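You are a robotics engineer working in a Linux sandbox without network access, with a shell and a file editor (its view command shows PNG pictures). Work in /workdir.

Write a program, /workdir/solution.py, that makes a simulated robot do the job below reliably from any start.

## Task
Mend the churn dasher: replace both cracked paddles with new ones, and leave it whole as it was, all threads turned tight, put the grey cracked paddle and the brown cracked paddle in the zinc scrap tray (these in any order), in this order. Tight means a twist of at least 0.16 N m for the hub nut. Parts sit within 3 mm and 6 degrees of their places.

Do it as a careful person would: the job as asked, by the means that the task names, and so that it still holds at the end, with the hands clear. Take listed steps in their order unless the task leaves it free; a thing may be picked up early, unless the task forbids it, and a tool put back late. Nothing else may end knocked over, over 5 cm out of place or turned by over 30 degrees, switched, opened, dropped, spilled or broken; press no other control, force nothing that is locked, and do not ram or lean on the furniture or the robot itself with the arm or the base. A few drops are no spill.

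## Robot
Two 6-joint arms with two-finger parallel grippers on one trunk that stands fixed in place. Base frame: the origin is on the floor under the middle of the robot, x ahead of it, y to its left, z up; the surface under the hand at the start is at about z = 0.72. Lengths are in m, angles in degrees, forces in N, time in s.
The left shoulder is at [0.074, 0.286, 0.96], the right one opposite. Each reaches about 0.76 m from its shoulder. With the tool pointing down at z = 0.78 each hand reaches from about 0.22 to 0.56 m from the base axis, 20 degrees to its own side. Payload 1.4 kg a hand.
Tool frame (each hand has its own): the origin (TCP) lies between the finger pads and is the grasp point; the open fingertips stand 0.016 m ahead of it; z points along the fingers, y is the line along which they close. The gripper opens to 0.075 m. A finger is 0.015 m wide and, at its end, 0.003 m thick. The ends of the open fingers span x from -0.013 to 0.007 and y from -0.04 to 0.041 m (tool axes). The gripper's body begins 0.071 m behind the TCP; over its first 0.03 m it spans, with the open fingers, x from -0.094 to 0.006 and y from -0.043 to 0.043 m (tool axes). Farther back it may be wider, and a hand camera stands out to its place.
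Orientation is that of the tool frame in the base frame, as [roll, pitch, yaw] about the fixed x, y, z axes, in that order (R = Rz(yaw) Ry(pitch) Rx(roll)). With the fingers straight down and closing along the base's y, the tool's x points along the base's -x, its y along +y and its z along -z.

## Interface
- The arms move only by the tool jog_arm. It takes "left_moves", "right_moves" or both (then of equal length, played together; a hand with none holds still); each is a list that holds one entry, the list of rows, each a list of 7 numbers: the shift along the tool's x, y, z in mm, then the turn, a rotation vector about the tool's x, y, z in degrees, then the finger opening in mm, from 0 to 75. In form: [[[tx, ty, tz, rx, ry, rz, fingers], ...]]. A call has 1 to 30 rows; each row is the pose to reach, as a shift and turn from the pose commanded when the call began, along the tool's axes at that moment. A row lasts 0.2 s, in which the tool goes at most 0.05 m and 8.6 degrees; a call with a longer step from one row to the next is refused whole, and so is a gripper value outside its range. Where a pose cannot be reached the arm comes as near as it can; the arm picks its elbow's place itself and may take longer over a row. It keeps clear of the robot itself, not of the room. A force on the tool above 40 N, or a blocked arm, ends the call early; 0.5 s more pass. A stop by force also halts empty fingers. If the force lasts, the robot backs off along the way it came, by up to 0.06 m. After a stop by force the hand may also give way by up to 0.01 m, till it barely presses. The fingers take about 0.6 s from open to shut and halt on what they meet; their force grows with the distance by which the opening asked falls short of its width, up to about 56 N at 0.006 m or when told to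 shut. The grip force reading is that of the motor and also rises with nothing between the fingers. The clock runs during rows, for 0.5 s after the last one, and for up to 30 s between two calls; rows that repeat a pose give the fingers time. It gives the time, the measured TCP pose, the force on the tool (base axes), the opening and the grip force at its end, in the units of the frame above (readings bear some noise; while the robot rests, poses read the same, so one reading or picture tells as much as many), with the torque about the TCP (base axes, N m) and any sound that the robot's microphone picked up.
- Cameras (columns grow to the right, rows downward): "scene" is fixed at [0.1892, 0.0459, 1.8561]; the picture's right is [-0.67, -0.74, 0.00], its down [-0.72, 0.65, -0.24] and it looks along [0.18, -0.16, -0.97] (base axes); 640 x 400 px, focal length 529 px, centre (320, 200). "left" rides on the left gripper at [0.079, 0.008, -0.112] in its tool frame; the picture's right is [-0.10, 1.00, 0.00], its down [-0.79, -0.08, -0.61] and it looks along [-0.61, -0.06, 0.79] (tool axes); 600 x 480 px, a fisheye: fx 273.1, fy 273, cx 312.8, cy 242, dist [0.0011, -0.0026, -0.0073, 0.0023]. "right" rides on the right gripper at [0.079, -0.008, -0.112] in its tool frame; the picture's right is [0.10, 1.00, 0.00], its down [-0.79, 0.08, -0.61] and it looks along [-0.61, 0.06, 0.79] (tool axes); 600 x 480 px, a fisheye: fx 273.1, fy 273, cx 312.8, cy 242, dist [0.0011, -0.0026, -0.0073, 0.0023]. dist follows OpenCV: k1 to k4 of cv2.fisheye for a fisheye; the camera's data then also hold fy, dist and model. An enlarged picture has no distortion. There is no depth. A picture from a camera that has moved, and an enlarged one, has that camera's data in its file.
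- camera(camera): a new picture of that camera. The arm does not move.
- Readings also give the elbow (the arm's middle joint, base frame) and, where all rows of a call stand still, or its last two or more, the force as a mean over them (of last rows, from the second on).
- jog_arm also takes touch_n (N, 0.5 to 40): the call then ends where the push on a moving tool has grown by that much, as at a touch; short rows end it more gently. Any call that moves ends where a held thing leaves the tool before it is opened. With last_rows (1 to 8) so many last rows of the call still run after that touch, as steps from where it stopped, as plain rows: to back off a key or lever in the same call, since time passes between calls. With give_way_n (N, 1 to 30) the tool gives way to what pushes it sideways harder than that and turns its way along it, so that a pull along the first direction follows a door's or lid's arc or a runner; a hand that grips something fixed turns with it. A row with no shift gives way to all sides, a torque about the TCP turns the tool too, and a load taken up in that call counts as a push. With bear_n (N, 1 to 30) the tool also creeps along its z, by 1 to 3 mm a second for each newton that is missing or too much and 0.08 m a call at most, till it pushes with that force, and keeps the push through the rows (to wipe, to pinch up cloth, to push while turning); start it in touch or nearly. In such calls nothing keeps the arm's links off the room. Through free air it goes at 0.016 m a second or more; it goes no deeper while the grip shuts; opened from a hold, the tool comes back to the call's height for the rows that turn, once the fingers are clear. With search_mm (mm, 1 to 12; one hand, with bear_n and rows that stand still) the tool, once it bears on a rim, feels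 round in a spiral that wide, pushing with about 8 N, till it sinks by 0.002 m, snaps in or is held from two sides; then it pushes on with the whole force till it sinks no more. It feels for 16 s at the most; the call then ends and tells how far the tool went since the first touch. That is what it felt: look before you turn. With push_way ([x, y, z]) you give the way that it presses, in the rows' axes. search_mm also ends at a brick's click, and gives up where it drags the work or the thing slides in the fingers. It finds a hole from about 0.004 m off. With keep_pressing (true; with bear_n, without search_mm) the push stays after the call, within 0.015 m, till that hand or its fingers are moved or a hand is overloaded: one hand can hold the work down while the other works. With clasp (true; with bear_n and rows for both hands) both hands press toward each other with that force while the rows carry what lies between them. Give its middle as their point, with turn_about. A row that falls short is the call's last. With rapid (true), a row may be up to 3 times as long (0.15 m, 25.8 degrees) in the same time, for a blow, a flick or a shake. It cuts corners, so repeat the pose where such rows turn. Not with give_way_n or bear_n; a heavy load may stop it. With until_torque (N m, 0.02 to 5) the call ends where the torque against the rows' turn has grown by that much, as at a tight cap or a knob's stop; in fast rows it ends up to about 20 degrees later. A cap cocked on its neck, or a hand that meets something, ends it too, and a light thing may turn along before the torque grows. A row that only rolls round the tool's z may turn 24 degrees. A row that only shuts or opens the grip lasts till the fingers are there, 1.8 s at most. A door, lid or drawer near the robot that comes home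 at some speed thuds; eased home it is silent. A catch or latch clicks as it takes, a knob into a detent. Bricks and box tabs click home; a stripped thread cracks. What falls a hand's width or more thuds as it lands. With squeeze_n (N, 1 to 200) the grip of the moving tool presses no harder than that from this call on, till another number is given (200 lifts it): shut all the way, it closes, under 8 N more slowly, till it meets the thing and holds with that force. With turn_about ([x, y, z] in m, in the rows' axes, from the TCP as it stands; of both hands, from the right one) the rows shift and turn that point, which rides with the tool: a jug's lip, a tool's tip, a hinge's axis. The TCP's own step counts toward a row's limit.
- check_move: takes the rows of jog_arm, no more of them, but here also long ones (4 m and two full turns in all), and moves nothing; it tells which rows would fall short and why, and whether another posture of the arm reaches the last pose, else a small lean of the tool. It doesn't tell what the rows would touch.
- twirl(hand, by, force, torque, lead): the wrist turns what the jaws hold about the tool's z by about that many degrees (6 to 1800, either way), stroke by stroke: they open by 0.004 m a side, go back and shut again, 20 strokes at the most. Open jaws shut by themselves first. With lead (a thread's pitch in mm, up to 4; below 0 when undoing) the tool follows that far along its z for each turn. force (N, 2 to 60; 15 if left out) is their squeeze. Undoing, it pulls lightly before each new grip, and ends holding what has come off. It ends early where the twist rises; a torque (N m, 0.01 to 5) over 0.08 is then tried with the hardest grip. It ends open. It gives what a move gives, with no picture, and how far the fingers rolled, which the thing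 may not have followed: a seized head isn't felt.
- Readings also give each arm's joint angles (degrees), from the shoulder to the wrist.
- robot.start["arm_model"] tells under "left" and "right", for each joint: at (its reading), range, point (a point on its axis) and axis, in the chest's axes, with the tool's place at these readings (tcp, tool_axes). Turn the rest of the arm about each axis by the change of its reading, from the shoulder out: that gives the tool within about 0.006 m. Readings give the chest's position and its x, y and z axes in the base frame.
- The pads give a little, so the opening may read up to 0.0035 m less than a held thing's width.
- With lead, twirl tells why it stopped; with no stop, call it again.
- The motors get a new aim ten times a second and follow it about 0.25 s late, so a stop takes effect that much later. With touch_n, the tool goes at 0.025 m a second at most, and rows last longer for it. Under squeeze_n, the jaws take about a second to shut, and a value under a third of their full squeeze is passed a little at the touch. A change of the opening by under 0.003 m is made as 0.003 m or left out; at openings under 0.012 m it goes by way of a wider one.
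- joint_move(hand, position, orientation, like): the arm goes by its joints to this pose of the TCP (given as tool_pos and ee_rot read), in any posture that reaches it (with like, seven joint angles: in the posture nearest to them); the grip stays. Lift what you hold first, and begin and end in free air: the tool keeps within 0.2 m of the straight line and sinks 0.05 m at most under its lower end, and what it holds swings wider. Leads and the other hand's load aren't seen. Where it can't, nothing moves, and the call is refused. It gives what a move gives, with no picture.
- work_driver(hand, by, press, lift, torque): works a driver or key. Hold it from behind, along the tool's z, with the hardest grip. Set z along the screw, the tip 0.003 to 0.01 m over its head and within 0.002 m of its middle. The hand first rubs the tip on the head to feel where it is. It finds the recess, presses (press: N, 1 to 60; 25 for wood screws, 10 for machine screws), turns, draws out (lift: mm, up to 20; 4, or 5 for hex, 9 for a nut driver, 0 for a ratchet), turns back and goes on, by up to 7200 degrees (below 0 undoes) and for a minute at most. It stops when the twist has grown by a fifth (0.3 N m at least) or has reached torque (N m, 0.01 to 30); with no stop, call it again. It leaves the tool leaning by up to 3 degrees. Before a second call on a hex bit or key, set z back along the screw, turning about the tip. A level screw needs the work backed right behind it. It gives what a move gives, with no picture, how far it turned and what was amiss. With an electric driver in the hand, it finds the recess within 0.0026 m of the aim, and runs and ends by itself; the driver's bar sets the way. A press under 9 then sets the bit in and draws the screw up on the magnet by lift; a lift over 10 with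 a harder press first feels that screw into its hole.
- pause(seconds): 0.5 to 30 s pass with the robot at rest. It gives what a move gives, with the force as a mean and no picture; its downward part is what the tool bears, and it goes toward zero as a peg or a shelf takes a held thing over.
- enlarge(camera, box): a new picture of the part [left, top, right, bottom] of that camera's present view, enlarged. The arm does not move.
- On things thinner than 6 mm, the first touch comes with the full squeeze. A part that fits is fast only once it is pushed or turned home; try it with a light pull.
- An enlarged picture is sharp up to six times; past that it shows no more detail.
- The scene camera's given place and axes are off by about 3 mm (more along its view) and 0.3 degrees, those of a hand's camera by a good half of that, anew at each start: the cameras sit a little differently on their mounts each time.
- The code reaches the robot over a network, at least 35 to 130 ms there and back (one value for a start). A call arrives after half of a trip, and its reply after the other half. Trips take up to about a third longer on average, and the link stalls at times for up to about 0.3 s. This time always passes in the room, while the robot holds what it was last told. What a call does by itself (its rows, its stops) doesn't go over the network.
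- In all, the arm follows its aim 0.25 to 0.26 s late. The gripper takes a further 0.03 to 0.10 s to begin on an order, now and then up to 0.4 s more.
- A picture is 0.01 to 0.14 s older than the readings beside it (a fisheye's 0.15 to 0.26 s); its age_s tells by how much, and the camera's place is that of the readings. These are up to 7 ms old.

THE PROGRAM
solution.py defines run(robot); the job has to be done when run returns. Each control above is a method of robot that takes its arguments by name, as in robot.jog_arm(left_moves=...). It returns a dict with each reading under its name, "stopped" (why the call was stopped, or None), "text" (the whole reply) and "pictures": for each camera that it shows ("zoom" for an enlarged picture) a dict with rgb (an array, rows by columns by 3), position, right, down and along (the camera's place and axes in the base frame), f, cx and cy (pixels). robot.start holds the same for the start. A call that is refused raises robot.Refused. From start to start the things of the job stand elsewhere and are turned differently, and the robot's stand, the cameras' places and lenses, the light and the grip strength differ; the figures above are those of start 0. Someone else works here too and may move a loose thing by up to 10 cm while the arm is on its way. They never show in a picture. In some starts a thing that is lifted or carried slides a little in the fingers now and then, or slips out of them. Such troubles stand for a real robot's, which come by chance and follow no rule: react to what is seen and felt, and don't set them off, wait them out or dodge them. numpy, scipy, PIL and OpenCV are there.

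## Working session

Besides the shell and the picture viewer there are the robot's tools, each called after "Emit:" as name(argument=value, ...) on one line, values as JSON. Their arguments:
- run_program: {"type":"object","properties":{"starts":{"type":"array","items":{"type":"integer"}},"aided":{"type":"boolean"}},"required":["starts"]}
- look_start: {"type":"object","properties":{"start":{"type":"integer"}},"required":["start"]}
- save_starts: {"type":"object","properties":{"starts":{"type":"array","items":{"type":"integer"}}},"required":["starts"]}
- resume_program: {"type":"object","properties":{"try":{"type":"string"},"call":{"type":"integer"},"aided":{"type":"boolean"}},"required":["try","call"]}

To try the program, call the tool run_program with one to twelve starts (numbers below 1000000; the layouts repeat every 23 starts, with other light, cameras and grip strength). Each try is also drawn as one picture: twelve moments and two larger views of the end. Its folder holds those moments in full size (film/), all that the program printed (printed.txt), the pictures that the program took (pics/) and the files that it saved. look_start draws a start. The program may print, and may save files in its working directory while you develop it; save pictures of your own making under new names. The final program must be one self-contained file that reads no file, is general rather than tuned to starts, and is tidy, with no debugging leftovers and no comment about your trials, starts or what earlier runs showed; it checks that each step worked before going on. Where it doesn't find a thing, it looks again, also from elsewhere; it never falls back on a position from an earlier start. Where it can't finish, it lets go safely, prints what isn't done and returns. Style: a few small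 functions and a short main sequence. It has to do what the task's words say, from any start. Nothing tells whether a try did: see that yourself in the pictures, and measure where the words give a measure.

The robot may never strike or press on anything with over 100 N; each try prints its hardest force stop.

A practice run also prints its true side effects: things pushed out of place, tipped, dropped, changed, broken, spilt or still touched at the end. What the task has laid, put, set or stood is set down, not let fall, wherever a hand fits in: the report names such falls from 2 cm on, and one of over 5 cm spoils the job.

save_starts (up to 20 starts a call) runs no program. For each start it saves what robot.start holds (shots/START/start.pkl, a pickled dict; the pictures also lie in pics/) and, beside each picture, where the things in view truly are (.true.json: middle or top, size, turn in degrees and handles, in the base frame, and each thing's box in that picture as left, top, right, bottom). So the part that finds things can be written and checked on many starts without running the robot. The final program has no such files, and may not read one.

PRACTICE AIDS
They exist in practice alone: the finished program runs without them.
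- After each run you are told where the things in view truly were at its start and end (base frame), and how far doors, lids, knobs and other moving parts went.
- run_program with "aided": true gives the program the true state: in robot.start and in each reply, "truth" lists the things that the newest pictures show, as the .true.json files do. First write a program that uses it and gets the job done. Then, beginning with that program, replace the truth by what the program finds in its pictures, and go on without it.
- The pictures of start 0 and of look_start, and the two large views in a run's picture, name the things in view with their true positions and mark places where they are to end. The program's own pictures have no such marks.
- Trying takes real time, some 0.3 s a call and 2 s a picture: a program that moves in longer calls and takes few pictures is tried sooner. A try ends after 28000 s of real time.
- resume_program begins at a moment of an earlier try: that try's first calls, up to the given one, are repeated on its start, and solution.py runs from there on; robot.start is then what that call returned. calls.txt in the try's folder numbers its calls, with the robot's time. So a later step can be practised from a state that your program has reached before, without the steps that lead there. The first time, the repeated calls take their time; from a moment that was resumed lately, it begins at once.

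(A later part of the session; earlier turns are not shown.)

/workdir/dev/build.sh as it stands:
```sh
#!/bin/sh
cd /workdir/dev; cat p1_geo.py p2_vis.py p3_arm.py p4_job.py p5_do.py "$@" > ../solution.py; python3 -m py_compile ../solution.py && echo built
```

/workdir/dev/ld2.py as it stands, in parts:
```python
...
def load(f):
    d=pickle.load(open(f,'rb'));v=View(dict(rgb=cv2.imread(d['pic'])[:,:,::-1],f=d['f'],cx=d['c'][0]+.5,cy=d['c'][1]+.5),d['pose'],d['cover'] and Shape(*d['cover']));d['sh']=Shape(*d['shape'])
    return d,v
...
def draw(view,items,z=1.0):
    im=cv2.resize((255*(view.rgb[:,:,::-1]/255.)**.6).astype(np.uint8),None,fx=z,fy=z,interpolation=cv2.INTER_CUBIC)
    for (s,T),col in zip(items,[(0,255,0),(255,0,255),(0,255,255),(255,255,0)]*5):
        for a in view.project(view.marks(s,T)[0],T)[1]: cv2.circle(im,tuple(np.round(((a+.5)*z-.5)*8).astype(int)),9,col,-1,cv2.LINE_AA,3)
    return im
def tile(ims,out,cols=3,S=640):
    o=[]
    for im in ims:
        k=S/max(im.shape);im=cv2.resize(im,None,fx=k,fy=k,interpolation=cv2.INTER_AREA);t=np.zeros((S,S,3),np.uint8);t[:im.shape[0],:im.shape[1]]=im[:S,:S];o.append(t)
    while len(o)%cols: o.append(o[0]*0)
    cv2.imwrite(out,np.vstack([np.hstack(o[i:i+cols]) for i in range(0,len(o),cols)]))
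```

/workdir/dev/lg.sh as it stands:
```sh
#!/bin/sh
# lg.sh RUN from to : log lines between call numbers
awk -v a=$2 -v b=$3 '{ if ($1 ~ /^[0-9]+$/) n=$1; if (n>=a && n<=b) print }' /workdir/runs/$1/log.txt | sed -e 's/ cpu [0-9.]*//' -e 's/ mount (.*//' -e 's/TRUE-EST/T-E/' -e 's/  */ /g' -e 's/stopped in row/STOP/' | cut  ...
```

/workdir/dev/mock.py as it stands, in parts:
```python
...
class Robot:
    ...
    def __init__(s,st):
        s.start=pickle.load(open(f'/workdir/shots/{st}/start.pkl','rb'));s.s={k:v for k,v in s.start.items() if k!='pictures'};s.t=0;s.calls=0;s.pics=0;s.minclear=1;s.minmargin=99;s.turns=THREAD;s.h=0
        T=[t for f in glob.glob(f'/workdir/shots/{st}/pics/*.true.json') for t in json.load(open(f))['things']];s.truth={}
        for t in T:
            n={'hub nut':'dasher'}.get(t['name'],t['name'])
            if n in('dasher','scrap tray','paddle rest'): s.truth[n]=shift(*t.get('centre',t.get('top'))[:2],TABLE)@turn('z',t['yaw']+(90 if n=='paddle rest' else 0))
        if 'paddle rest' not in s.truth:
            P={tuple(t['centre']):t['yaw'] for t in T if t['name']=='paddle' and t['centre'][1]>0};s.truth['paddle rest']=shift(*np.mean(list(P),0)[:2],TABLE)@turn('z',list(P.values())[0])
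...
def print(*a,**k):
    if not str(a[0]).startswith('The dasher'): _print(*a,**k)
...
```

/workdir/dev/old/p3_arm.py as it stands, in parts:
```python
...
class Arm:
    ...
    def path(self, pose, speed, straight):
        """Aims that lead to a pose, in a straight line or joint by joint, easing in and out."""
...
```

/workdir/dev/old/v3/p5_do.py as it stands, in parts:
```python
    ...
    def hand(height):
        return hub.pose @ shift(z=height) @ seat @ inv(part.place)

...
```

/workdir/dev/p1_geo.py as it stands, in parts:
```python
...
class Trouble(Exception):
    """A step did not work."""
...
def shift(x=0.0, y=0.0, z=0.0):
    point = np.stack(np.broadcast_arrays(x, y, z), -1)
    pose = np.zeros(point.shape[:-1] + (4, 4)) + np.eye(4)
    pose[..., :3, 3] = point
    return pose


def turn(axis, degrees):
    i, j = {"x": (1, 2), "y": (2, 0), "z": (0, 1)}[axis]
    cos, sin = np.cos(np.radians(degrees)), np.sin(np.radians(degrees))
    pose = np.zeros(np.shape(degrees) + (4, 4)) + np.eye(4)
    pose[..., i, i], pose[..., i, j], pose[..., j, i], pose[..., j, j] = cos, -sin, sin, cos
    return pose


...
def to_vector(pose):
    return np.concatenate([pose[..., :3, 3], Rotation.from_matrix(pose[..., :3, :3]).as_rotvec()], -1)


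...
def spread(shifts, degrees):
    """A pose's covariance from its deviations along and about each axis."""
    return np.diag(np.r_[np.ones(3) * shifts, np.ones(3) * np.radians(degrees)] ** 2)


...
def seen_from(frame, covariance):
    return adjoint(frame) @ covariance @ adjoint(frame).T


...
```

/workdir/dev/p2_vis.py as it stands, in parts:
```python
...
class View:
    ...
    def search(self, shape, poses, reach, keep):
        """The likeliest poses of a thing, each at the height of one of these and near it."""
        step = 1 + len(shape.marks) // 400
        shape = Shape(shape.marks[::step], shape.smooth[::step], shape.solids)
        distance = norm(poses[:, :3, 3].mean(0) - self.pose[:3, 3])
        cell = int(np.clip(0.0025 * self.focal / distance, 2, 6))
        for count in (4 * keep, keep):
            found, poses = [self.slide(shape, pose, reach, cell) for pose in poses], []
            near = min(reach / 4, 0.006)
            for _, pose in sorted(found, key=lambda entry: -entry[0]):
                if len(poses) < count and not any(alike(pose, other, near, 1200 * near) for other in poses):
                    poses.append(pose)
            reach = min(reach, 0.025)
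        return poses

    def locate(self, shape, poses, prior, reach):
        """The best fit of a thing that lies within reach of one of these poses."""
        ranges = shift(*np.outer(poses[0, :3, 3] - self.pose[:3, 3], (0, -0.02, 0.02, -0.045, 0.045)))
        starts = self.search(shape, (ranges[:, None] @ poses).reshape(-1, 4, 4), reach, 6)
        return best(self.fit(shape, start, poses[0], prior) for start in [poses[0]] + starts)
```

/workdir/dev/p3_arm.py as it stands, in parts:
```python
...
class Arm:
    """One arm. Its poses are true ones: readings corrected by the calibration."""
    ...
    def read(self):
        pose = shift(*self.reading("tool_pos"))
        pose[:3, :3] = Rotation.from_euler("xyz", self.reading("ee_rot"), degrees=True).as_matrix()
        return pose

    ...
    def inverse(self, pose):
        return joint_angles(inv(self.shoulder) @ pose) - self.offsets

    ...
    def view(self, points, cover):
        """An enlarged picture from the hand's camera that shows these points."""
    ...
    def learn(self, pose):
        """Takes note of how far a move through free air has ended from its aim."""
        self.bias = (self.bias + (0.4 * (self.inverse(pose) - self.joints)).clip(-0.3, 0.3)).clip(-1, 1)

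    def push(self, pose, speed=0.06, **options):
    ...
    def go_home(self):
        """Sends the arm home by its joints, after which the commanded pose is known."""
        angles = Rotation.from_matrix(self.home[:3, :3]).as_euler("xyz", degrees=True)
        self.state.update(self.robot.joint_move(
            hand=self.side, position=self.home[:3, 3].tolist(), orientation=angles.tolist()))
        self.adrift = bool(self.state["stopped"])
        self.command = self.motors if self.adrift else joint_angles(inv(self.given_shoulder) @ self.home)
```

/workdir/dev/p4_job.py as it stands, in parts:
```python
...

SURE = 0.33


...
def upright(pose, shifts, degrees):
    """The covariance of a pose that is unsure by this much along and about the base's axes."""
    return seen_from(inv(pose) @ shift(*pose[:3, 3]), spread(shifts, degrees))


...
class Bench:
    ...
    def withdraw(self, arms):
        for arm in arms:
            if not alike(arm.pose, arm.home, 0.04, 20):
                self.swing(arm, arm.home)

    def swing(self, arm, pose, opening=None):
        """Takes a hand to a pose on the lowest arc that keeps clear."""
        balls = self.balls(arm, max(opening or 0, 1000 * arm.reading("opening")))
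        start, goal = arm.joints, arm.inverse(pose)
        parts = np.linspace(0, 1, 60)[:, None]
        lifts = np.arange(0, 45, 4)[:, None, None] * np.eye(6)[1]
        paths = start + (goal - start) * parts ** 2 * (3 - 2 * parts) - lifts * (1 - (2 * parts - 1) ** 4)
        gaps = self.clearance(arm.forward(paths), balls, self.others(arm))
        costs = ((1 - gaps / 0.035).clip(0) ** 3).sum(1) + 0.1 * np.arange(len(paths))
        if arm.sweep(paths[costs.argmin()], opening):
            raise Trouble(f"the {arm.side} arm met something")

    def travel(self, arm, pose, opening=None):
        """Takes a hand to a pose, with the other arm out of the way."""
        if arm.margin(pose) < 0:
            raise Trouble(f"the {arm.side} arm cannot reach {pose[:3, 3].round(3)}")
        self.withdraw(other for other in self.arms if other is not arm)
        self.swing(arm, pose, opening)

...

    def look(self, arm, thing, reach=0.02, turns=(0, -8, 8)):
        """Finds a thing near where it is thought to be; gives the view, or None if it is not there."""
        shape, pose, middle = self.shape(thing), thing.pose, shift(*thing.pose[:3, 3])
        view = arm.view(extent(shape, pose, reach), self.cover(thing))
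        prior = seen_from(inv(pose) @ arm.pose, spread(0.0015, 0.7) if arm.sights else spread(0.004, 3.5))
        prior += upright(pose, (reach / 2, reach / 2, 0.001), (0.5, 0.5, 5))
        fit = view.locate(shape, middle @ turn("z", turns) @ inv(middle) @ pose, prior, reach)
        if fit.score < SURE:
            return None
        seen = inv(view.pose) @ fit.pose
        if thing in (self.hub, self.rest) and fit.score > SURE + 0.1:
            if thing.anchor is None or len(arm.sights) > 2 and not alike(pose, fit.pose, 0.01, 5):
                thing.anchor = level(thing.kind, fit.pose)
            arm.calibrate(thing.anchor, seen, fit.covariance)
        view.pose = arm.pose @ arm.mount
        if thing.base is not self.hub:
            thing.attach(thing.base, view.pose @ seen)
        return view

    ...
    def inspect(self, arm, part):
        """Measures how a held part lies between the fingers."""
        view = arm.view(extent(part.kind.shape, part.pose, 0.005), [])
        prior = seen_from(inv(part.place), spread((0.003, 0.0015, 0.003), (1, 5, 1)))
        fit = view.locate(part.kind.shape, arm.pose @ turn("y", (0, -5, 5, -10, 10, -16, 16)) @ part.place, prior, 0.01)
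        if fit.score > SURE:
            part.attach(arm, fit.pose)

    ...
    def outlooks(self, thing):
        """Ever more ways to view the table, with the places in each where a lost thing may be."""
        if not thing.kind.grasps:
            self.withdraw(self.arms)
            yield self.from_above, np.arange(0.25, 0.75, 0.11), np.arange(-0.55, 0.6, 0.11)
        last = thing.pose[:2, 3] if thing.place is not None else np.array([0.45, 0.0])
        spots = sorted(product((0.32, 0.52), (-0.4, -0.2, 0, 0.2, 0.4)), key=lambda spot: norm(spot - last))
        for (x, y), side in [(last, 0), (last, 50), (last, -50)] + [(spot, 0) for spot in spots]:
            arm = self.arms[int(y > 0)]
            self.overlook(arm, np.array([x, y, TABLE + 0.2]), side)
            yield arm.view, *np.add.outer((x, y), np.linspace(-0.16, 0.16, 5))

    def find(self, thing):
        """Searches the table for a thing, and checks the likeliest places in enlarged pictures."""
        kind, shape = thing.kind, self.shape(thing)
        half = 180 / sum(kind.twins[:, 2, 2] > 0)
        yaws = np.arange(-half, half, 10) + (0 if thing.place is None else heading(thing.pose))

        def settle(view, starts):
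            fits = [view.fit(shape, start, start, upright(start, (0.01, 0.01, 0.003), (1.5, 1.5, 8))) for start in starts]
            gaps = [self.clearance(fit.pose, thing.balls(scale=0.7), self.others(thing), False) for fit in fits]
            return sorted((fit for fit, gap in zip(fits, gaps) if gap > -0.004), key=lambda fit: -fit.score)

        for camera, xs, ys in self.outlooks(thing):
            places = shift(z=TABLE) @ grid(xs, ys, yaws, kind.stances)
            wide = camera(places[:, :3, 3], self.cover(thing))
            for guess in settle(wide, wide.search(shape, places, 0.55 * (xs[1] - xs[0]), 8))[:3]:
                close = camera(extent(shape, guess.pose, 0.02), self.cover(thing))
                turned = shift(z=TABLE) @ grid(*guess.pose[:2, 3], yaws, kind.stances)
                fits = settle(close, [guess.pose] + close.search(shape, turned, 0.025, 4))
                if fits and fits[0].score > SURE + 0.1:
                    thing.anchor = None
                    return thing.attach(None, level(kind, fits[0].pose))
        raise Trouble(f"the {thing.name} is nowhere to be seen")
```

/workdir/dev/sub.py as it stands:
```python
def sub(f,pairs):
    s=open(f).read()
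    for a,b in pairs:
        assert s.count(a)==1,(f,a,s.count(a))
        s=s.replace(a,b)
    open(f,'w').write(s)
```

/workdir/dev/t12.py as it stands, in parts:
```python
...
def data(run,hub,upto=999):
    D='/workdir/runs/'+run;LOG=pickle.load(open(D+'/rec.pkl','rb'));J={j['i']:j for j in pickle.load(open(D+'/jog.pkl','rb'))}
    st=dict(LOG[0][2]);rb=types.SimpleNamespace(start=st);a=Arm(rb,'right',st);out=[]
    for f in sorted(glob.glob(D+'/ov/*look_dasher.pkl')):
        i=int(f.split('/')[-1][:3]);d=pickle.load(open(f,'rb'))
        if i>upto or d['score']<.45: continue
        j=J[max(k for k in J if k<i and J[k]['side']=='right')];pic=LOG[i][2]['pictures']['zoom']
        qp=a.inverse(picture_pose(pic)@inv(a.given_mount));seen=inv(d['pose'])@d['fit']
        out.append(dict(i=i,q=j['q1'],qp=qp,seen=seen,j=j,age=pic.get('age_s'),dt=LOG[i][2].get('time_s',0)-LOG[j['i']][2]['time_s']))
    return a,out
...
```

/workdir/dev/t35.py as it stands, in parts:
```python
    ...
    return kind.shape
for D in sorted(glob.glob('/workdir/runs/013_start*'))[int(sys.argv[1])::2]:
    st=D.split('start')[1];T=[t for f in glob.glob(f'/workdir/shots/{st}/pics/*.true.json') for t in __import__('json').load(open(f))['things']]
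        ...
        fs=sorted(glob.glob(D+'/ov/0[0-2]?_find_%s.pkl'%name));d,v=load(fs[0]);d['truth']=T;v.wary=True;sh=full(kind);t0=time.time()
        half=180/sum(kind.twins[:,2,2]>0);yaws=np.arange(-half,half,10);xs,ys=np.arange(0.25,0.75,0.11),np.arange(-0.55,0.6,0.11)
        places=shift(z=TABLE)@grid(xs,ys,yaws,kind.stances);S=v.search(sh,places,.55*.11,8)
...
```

```bash
cd /workdir/dev; cat > ed.py <<'EOF'
from sub import sub
sub('p2_vis.py',[("step = 1 + len(shape.marks) // 400","step = 1 if self.wary else 1 + len(shape.marks) // 400")])
sub('p3_arm.py',[
("""        self.bias = (self.bias + (0.4 * (self.inverse(pose) - self.joints)).clip(-0.3, 0.3)).clip(-1, 1)
""","""        if not self.adrift:
            self.bias = (self.bias + (0.4 * (self.inverse(pose) - self.joints)).clip(-0.3, 0.3)).clip(-1, 1)
""")])
sub('p4_job.py',[
("SURE = 0.33\n","LIKELY, SURE = 0.33, 0.45  # scores of a fit\n"),
("""                self.swing(arm, arm.home)
""","""                self.swing(arm, arm.home)
            if arm.adrift:
                arm.go_home()
"""),
("""            raise Trouble(f"the {arm.side} arm met something")
""","""            raise Trouble(f"the {arm.side} arm met something")
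        arm.learn(pose)
"""),
("if other is not arm)","if other is not arm or arm.adrift)"),
("""    def look(self, arm, thing, reach=0.02, turns=(0, -8, 8)):
        \"\"\"Finds a thing near where it is thought to be; gives the view, or None if it is not there.\"\"\"
        shape, pose, middle = self.shape(thing), thing.pose, shift(*thing.pose[:3, 3])
""","""    def look(self, arm, thing, reach=0.02):
        \"\"\"Finds a thing near where it is thought to be and gives the view; else the thing is lost.\"\"\"
        shape, pose, middle = self.shape(thing), thing.pose, shift(*thing.pose[:3, 3])
        turns, standing = turn("z", (0, -8, 8)), thing in (self.hub, self.rest)
        if not arm.sights:
            reach, tilts = 0.04, np.r_[turn("x", (0, -4, 4)), turn("y", (-4, 4))]
            turns = (turns[:, None] @ tilts).reshape(-1, 4, 4)
"""),
("""        fit = view.locate(shape, middle @ turn("z", turns) @ inv(middle) @ pose, prior, reach)
        if fit.score < SURE:
            return None
        seen = inv(view.pose) @ fit.pose
        if thing in (self.hub, self.rest) and fit.score > SURE + 0.1:
""","""        fit = view.locate(shape, middle @ turns @ inv(middle) @ pose, prior, reach)
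        if fit.score < (SURE if standing else LIKELY):
            thing.lost = True
            raise Trouble(f"the {thing.name} is not where it was")
        seen = inv(view.pose) @ fit.pose
        if standing:
"""),
("        if fit.score > SURE:\n            part.attach","        if fit.score > LIKELY:\n            part.attach"),
("""        if not thing.kind.grasps:
            self.withdraw(self.arms)
            yield self.from_above, np.arange(0.25, 0.75, 0.11), np.arange(-0.55, 0.6, 0.11)
        last = thing.pose[:2, 3] if thing.place is not None else np.array([0.45, 0.0])
        spots = sorted(product((0.32, 0.52), (-0.4, -0.2, 0, 0.2, 0.4)), key=lambda spot: norm(spot - last))
        for (x, y), side in [(last, 0), (last, 50), (last, -50)] + [(spot, 0) for spot in spots]:
            arm = self.arms[int(y > 0)]
""","""        last = (shift(0.45) if thing.place is None else thing.pose)[:2, 3].clip((0.28, -0.45), (0.56, 0.45))
        spots = sorted(product((0.32, 0.52), (-0.4, -0.2, 0, 0.2, 0.4)), key=lambda spot: norm(spot - last))
        for k, ((x, y), side) in enumerate([(last, 0), (last, 50), (last, -50)] + [(spot, 0) for spot in spots]):
            if k == (1 if thing.kind.grasps else 0):
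                self.withdraw(self.arms)
                yield self.from_above, np.arange(0.29, 0.75, 0.11), np.arange(-0.55, 0.6, 0.11)
            arm = self.arms[int(y > 0)]
"""),
("""        def settle(view, starts):
            fits =""","""        def settle(view, places, reach, keep, *starts):
            view.wary = True
            starts = [*starts, *view.search(shape, places, reach, keep)]
            fits ="""),
("settle(wide, wide.search(shape, places, 0.55 * (xs[1] - xs[0]), 8))[:3]","settle(wide, places, 0.55 * (xs[1] - xs[0]), 8)[:3]"),
("settle(close, [guess.pose] + close.search(shape, turned, 0.025, 4))","settle(close, turned, 0.025, 4, guess.pose)"),
("fits[0].score > SURE + 0.1","fits[0].score > SURE"),
])
EOF
python3 ed.py
sed -i 's/np.arange(0.25,0.75,0.11)/np.arange(0.29,0.75,0.11)/' t35.py
cat > t37.py <<'EOF'
exec(open('ld2.py').read())
for D in sorted(glob.glob('/workdir/runs/013_start*'))[int(sys.argv[1])::2]:
  st=D.split('start')[1];S0=pickle.load(open(f'/workdir/shots/{st}/start.pkl','rb'))
  fs=[(sorted(glob.glob(D+'/ov/*look_dasher.pkl'))[0],'right')]+[(f,'left') for f in sorted(glob.glob(D+'/ov/*look_paddle_rest.pkl'))[:1]]
  if st=='22': fs+=[(glob.glob(D+'/ov/%d_*.pkl'%n)[0],'left') for n in (109,115,121,127)]
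  for f,side in fs:
    d,v=load(f);a=Arm(types.SimpleNamespace(start=S0),side,dict(S0));hand=v.pose@inv(a.mount);pose=d['start'];middle=shift(*pose[:3,3]);t0=time.time()
    turns=turn('z',(0,-8,8));reach,tilts=.04,np.r_[turn('x',(0,-4,4)),turn('y',(-4,4))];turns=(turns[:,None]@tilts).reshape(-1,4,4)
    prior=seen_from(inv(pose)@hand,spread(.004,3.5))+upright(pose,(reach/2,reach/2,.001),(.5,.5,5))
    fit=v.locate(d['sh'],middle@turns@inv(middle)@pose,prior,reach)
    print(st,os.path.basename(f),'old %.2f new %.2f surprise %.1f'%(d['score'],fit.score,fit.surprise),(to_vector(inv(pose)@fit.pose)*np.repeat([1e3,57.3],3)).round(1),'t %.1f'%(time.time()-t0),flush=True)
EOF
(OMP_NUM_THREADS=1 python3 t37.py 0 > o1.txt & OMP_NUM_THREADS=1 python3 t37.py 1 > o2.txt; wait); cat o1.txt o2.txt; (OMP_NUM_THREADS=1 python3 t35.py 0 > o1.txt & OMP_NUM_THREADS=1 python3 t35.py 1 > o2.txt; wait); cat o1.txt o2.txt | sort -k2,2 -s | grep -v dasher
```

```text
0 011_look_dasher.pkl old 0.66 new 0.66 surprise 0.4 [ 3.2  5.5  2.3  0.6 -0.7 -0.7] t 0.9
0 108_look_paddle_rest.pkl old 0.65 new 0.65 surprise 0.4 [-1.1  9.6 -1.2  1.1  0.6 -1.6] t 0.8
13 011_look_dasher.pkl old 0.68 new 0.68 surprise 0.5 [-10.3   2.1   1.4   0.8   1.4   2.5] t 0.9
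13 134_look_paddle_rest.pkl old 0.58 new 0.58 surprise 0.3 [-5.5  0.6  1.6  0.   1.3  0.7] t 0.9
16 011_look_dasher.pkl old 0.71 new 0.71 surprise 1.6 [-18.   11.4  -2.1   1.7   3.3  -0.7] t 1.0
16 112_look_paddle_rest.pkl old 0.62 new 0.63 surprise 0.7 [-5.1 -1.1  1.1 -0.  -1.3  3.4] t 1.0
2 011_look_dasher.pkl old 0.64 new 0.64 surprise 1.8 [ 5.1 -6.   4.4 -1.4 -2.3 -0.4] t 1.0
2 113_look_paddle_rest.pkl old 0.62 new 0.62 surprise 0.4 [ 3.  -0.3 -0.6  1.3 -1.4 -1.1] t 0.8
22 011_look_dasher.pkl old 0.61 new 0.61 surprise 0.7 [ 8.   3.5  1.3 -0.8 -2.2 -0.3] t 1.0
22 109_look_dasher.pkl old 0.32 new 0.30 surprise 9.6 [  9.8 -40.   12.   -0.5  -1.2  -0.2] t 0.8
22 115_look_dasher.pkl old 0.31 new 0.31 surprise 11.5 [  8.1 -30.9  15.4  -1.3  -1.4   0.3] t 0.8
22 121_look_dasher.pkl old 0.31 new 0.30 surprise 11.5 [ 15.5 -38.8  14.1  -0.5  -2.2  -0.1] t 0.7
22 127_look_dasher.pkl old 0.28 new 0.30 surprise 15.3 [ 42.4 -69.6   5.7  -1.7  -2.3  -7.8] t 0.7
5 011_look_dasher.pkl old 0.64 new 0.64 surprise 0.9 [ 4.2  3.9  1.3 -0.5 -1.6 -4.3] t 0.9
5 113_look_paddle_rest.pkl old 0.52 new 0.52 surprise 0.8 [ 9.2  5.3  0.5  0.7 -3.   0.2] t 0.9
11 023_look_dasher.pkl old 0.64 new 0.64 surprise 1.3 [ -4.5 -17.4  -1.2  -2.1   2.1  -3.2] t 0.9
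11 135_look_paddle_rest.pkl old 0.64 new 0.65 surprise 5.5 [-7.3 30.9 -1.3  0.3  4.5  7.6] t 0.7
14 011_look_dasher.pkl old 0.66 new 0.66 surprise 1.0 [  7.  -12.   -0.8  -2.2   1.3   1.7] t 0.9
14 133_look_paddle_rest.pkl old 0.59 new 0.59 surprise 3.1 [17.1 -9.4  5.4 -1.3 -3.2 -1.6] t 0.7
17 017_look_dasher.pkl old 0.67 new 0.67 surprise 0.9 [ -0.3 -12.7   2.8  -2.1   0.1   0.3] t 0.9
17 137_look_paddle_rest.pkl old 0.61 new 0.61 surprise 1.2 [-11.    4.2  -1.3   1.    3.1   2.9] t 0.9
20 011_look_dasher.pkl old 0.63 new 0.63 surprise 0.6 [ 0.5  5.8  1.8 -0.5 -0.1 -3.2] t 1.1
20 140_look_paddle_rest.pkl old 0.33 new 0.52 surprise 2.7 [-7.2  3.1 -3.5 -1.5  4.5 -0.8] t 0.9
3 017_look_dasher.pkl old 0.69 new 0.69 surprise 2.1 [ 6.2  2.8  4.5  0.2 -3.2 -1.1] t 1.0
3 115_look_paddle_rest.pkl old 0.68 new 0.68 surprise 1.9 [ -2.4 -18.4  -4.4  -0.5  -0.1   0.9] t 0.9
7 011_look_dasher.pkl old 0.62 new 0.63 surprise 2.3 [-11.2   0.5  -3.9   0.7   3.9  -2. ] t 1.0
7 143_look_paddle_rest.pkl old 0.61 new 0.61 surprise 0.2 [ 4.3 -2.1 -0.1 -0.1 -1.3 -1.6] t 0.8
0 paddle_rest f 529 | 0.58/5 0.58/4 0.57/4 0.55/4 0.50/5 0.49/5 t 6.4 | close 0.61 -> 0.64/6
13 paddle_rest f 614 | 0.59/5 0.57/5 0.51/5 0.24/164 0.23/216 0.23/231 t 6.2 | close 0.66 -> 0.66/9
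16 paddle_rest f 635 | 0.58/10 0.57/10 0.56/10 0.55/10 0.55/10 0.54/10 t 6.8 | close 0.60 -> 0.58/10
2 paddle_rest f 462 | 0.62/1 0.61/1 0.61/0 0.60/0 0.59/0 0.50/2 t 6.7 | close 0.61 -> 0.60/1
22 paddle_rest f 524 | 0.67/5 0.66/5 0.65/5 0.59/5 0.58/5 0.55/5 t 6.7 | close 0.69 -> 0.67/6
5 paddle_rest f 500 | 0.63/7 0.62/7 0.61/7 0.61/7 0.61/7 0.61/7 t 6.9 | close 0.61 -> 0.57/6
11 paddle_rest f 450 | 0.57/6 0.56/5 0.56/6 0.51/6 0.51/6 0.22/299 t 6.3 | close 0.19 -> 0.13/213
14 paddle_rest f 473 | 0.60/999 0.59/999 0.59/999 0.52/999 0.52/999 0.51/999 t 6.4 | close 0.66 -> 0.65/999
17 paddle_rest f 550 | 0.57/7 0.57/7 0.53/7 0.50/5 0.50/6 0.28/392 t 6.9 | close 0.27 -> 0.14/499
20 paddle_rest f 550 | 0.51/9 0.49/8 0.45/9 0.41/8 0.23/187 0.17/169 t 7.8 | close 0.62 -> 0.59/7
3 paddle_rest f 507 | 0.59/3 0.58/3 0.56/2 0.47/4 0.23/102 0.15/474 t 6.7 | close 0.17 -> 0.09/770
7 paddle_rest f 500 | 0.62/2 0.61/2 0.61/2 0.58/2 0.58/3 0.57/2 t 6.8 | close 0.57 -> 0.63/12
0 scrap_tray f 529 | 0.65/4 0.64/5 0.64/4 0.49/525 0.48/602 0.48/545 t 1.0 | close 0.67 -> 0.69/5
13 scrap_tray f 614 | 0.79/6 0.78/6 0.76/5 0.75/6 0.75/5 0.45/4 t 0.9 | close 0.70 -> 0.65/6
16 scrap_tray f 635 | 0.71/12 0.70/12 0.52/546 0.48/506 0.42/257 0.40/529 t 1.1 | close 0.65 -> 0.66/11
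2 scrap_tray f 462 | 0.63/3 0.62/3 0.49/574 0.49/15 0.48/564 0.43/309 t 1.1 | close 0.63 -> 0.67/4
22 scrap_tray f 524 | 0.70/3 0.70/3 0.69/4 0.67/3 0.55/543 0.48/524 t 1.0 | close 0.76 -> 0.73/3
5 scrap_tray f 500 | 0.63/999 0.62/999 0.62/999 0.49/999 0.41/999 0.37/999 t 1.0 | close 0.65 -> 0.65/999
11 scrap_tray f 450 | 0.60/999 0.57/999 0.57/999 0.43/999 0.36/999 0.30/999 t 1.0 | close 0.80 -> 0.79/999
14 scrap_tray f 473 | 0.58/999 0.57/999 0.57/999 0.56/999 0.56/999 0.40/999 t 0.9 | close 0.74 -> 0.73/999
17 scrap_tray f 550 | 0.67/999 0.65/999 0.64/999 0.63/999 0.62/999 0.36/999 t 1.1 | close 0.79 -> 0.80/999
20 scrap_tray f 550 | 0.61/8 0.61/8 0.39/261 0.38/10 0.37/263 0.30/11 t 1.2 | close 0.74 -> 0.73/8
3 scrap_tray f 507 | 0.68/999 0.66/999 0.47/999 0.43/999 0.36/999 0.34/999 t 1.0 | close 0.68 -> 0.69/999
7 scrap_tray f 500 | 0.74/2 0.73/2 0.71/2 0.42/286 0.38/146 0.35/503 t 1.0 | close 0.62 -> 0.61/4
```

```bash
cd /workdir/dev; cat > t38.py <<'EOF'
exec(open('ld2.py').read())
ims=[]
for n in (109,121,139):
    d,v=load(glob.glob('/workdir/runs/013_start22/ov/%d_*.pkl'%n)[0]);ims.append(draw(v,[(d['sh'],d['start']),(d['sh'],d['fit'])]))
tile(ims,'../v/a.png')
EOF
python3 t38.py; ./lg.sh 013_start22 100 112 250
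```

```text
100 213.4 r set_down<take_out 4 [370.9 -318.5 798.3|-179.9 29.9 -150.9] err (-0.8 -1.4 7.0|0.1 0.2 -0.2) q [128.] F [-4. -0. 13.] Mz 0.01 op 7.8 T-E [-1. -1. -0.] yaw -151.0/-150 tilt 0/0
101 214.2 r release<set_down<take_out 1 [370.8 -319.0 799.1|-179.9 29.9 -150.9] err (-0.1 -0.5 0.8|0.0 -0.0 -0.0) q [128.] F [-1. -0. 5.] Mz 0.00 op 7.8 
102 216.1 r fingers<release<set_down<take_out 1 [371.0 -319.1 799.4|-179.8 29.9 -150.9] err (0.1 -0.6 1.1|-0.1 -0.0 -0.0) q [128.] F [-1. -0. -1.] Mz 0.00 op 35.8 
103 217.5 r back_off<release<set_down<take_out 4 [349.3 -332.6 847.5|-179.6 29.7 -150.8] err (0.1 -1.5 4.7|-0.2 0.1 0.1) q [127.] F [ 0. 0. -3.] Mz -0.03 op 35.8 
 LOOK grey paddle #105 [0.73 0.42 0.28] n276 d(0.4 -0.6 1.4|0.2 0.3 -0.2) T-E [-1. 0. -1.] yaw -151.0/-150 tilt 0/1 
===== take_out 1 at call 105
106 222.6 r withdraw<travel<pick<take_out 9 [240.5 -499.0 980.3|-179.9 -0.1 150.2] err (0.5 1.0 0.3|-0.0 0.2 0.2) q [84.] F [-2. 3. -2.] Mz 0.02 op 35.8 
107 228.4 l travel<pick<take_out 24 [447.4 -73.0 882.2|179.7 40.2 134.8] err (-0.6 -2.5 3.9|-0.2 -0.2 -0.3) q [72.] F [-4. 4. 0.] Mz -0.06 op 36.0 
 LOOK dasher #109 [0.32 0.31 0.29] n641 d(4.6 -35.8 18.8|-2.5 -2.5 -1.3) NONE T-E [-1. -3. 0.] yaw -90.0/0 tilt 0/0 off [0. 0. 0. 0. 0. 0.]
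!!! the dasher is not where it was
110 236.6 l withdraw<outlooks<find 24 [238.0 500.3 981.9|179.2 -0.2 -150.0] err (-2.0 0.3 1.9|0.6 0.6 -0.0) q [82.] F [1. 2. 0.] Mz -0.03 op 36.0 
 FIND dasher #111 [0.66 0.28 0.27] n869 d(-49.8 -343.9 0.3|-0.2 -0.1 44.8) #112 [0.78 0.22 0.21] n870 d(-0.0 0.3 4.7|-0.6 0.1 -0.3) [506.0 -133.2 720.0|0.0 0.0 -0.2]
```

View /workdir/v/a.png

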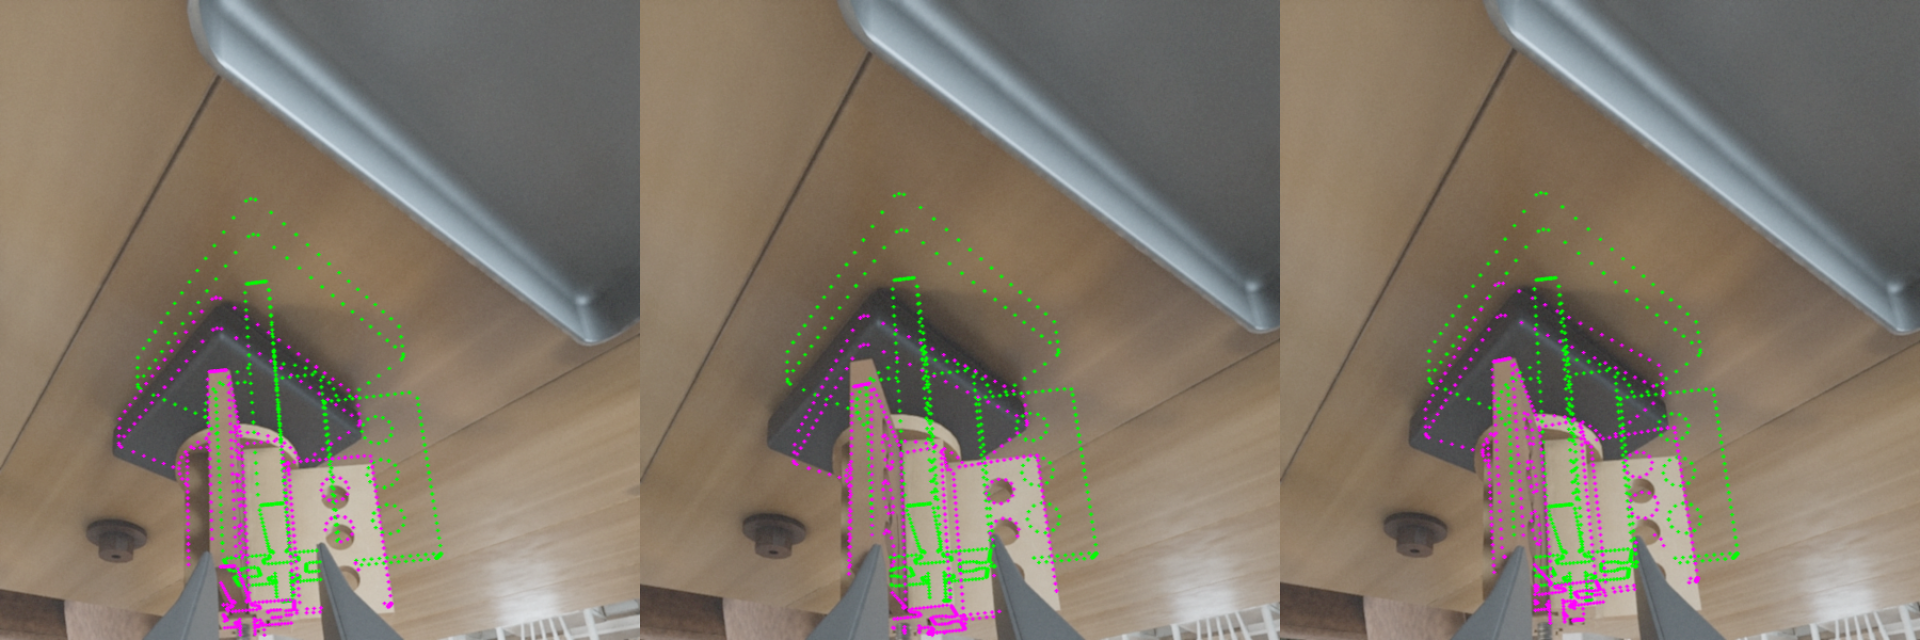

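```bash
cd /workdir/dev; python3 - <<'EOF'
s=open('t37.py').read()
s=s.replace("reach,tilts=.04,np.r_[turn('x',(0,-4,4)),turn('y',(-4,4))];turns=(turns[:,None]@tilts).reshape(-1,4,4)","reach=.03;A=(0,-4,4,-8,8);tilts=hand@(turn('x',A)[:,None]@turn('y',A)).reshape(-1,1,4,4)@inv(hand)")
s=s.replace("middle@turns@inv(middle)@pose,prior","(tilts@middle@turns@inv(middle)@pose).reshape(-1,4,4),prior")
open('t37.py','w').write(s)
EOF
(OMP_NUM_THREADS=1 python3 t37.py 0 > o1.txt & OMP_NUM_THREADS=1 python3 t37.py 1 > o2.txt; wait); cat o1.txt o2.txt
```

```text
0 011_look_dasher.pkl old 0.66 new 0.66 surprise 0.4 [ 3.2  5.5  2.3  0.6 -0.7 -0.7] t 2.2
0 108_look_paddle_rest.pkl old 0.65 new 0.65 surprise 0.5 [-1.1  9.6 -1.2  1.1  0.6 -1.6] t 2.1
13 011_look_dasher.pkl old 0.68 new 0.68 surprise 0.6 [-10.3   2.1   1.4   0.8   1.4   2.5] t 2.1
13 134_look_paddle_rest.pkl old 0.58 new 0.58 surprise 0.3 [-5.5  0.6  1.6  0.   1.3  0.7] t 1.5
16 011_look_dasher.pkl old 0.71 new 0.71 surprise 1.7 [-18.   11.4  -2.1   1.7   3.3  -0.7] t 1.5
16 112_look_paddle_rest.pkl old 0.62 new 0.62 surprise 0.8 [-5.2 -0.9  1.2  0.1 -1.3  3.4] t 1.6
2 011_look_dasher.pkl old 0.64 new 0.64 surprise 1.8 [ 5.1 -5.9  4.4 -1.4 -2.3 -0.5] t 1.7
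2 113_look_paddle_rest.pkl old 0.62 new 0.62 surprise 0.4 [ 3.  -0.3 -0.6  1.3 -1.4 -1.1] t 1.4
22 011_look_dasher.pkl old 0.61 new 0.61 surprise 0.7 [ 8.   3.5  1.3 -0.8 -2.2 -0.3] t 1.5
22 109_look_dasher.pkl old 0.32 new 0.30 surprise 9.1 [  3.7 -36.3  16.8  -5.   -5.   -2.6] t 1.2
22 115_look_dasher.pkl old 0.31 new 0.53 surprise 21.6 [  5.2 -28.3  25.1  -3.5  -4.6  -0.9] t 1.3
22 121_look_dasher.pkl old 0.31 new 0.32 surprise 11.8 [ 12.5 -36.5  20.6  -5.9  -6.6  -0.9] t 1.1
22 127_look_dasher.pkl old 0.28 new 0.41 surprise 20.6 [  5.7 -28.8  24.7  -3.6  -4.6  -0.9] t 1.3
5 011_look_dasher.pkl old 0.64 new 0.64 surprise 1.0 [ 4.2  3.9  1.3 -0.5 -1.6 -4.3] t 1.5
5 113_look_paddle_rest.pkl old 0.52 new 0.52 surprise 0.9 [ 9.4  5.4  0.6  0.7 -3.1  0.2] t 1.4
11 023_look_dasher.pkl old 0.64 new 0.64 surprise 1.5 [ -4.5 -17.4  -1.2  -2.1   2.1  -3.2] t 2.1
11 135_look_paddle_rest.pkl old 0.64 new 0.65 surprise 7.1 [-7.3 31.  -1.3  0.3  4.5  7.6] t 2.1
14 011_look_dasher.pkl old 0.66 new 0.66 surprise 1.3 [  7.  -12.   -0.8  -2.2   1.3   1.7] t 2.4
14 133_look_paddle_rest.pkl old 0.59 new 0.59 surprise 3.3 [17.2 -9.4  5.4 -1.3 -3.3 -1.6] t 2.2
17 017_look_dasher.pkl old 0.67 new 0.67 surprise 0.9 [ -0.3 -12.7   2.8  -2.1   0.1   0.3] t 2.5
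17 137_look_paddle_rest.pkl old 0.61 new 0.61 surprise 1.2 [-11.1   4.3  -1.2   1.1   3.1   2.9] t 2.0
20 011_look_dasher.pkl old 0.63 new 0.63 surprise 0.7 [ 0.5  5.8  1.8 -0.5 -0.1 -3.2] t 2.5
20 140_look_paddle_rest.pkl old 0.33 new 0.52 surprise 2.8 [-7.1  3.1 -3.5 -1.5  4.4 -0.8] t 2.4
3 017_look_dasher.pkl old 0.69 new 0.69 surprise 2.1 [ 6.2  2.9  4.5  0.2 -3.2 -1.1] t 2.5
3 115_look_paddle_rest.pkl old 0.68 new 0.68 surprise 2.4 [ -2.4 -18.4  -4.4  -0.5  -0.1   0.9] t 2.4
7 011_look_dasher.pkl old 0.62 new 0.63 surprise 2.3 [-11.2   0.5  -3.9   0.8   3.9  -2. ] t 2.4
7 143_look_paddle_rest.pkl old 0.61 new 0.61 surprise 0.2 [ 4.4 -2.3 -0.1 -0.2 -1.3 -1.7] t 2.2
```

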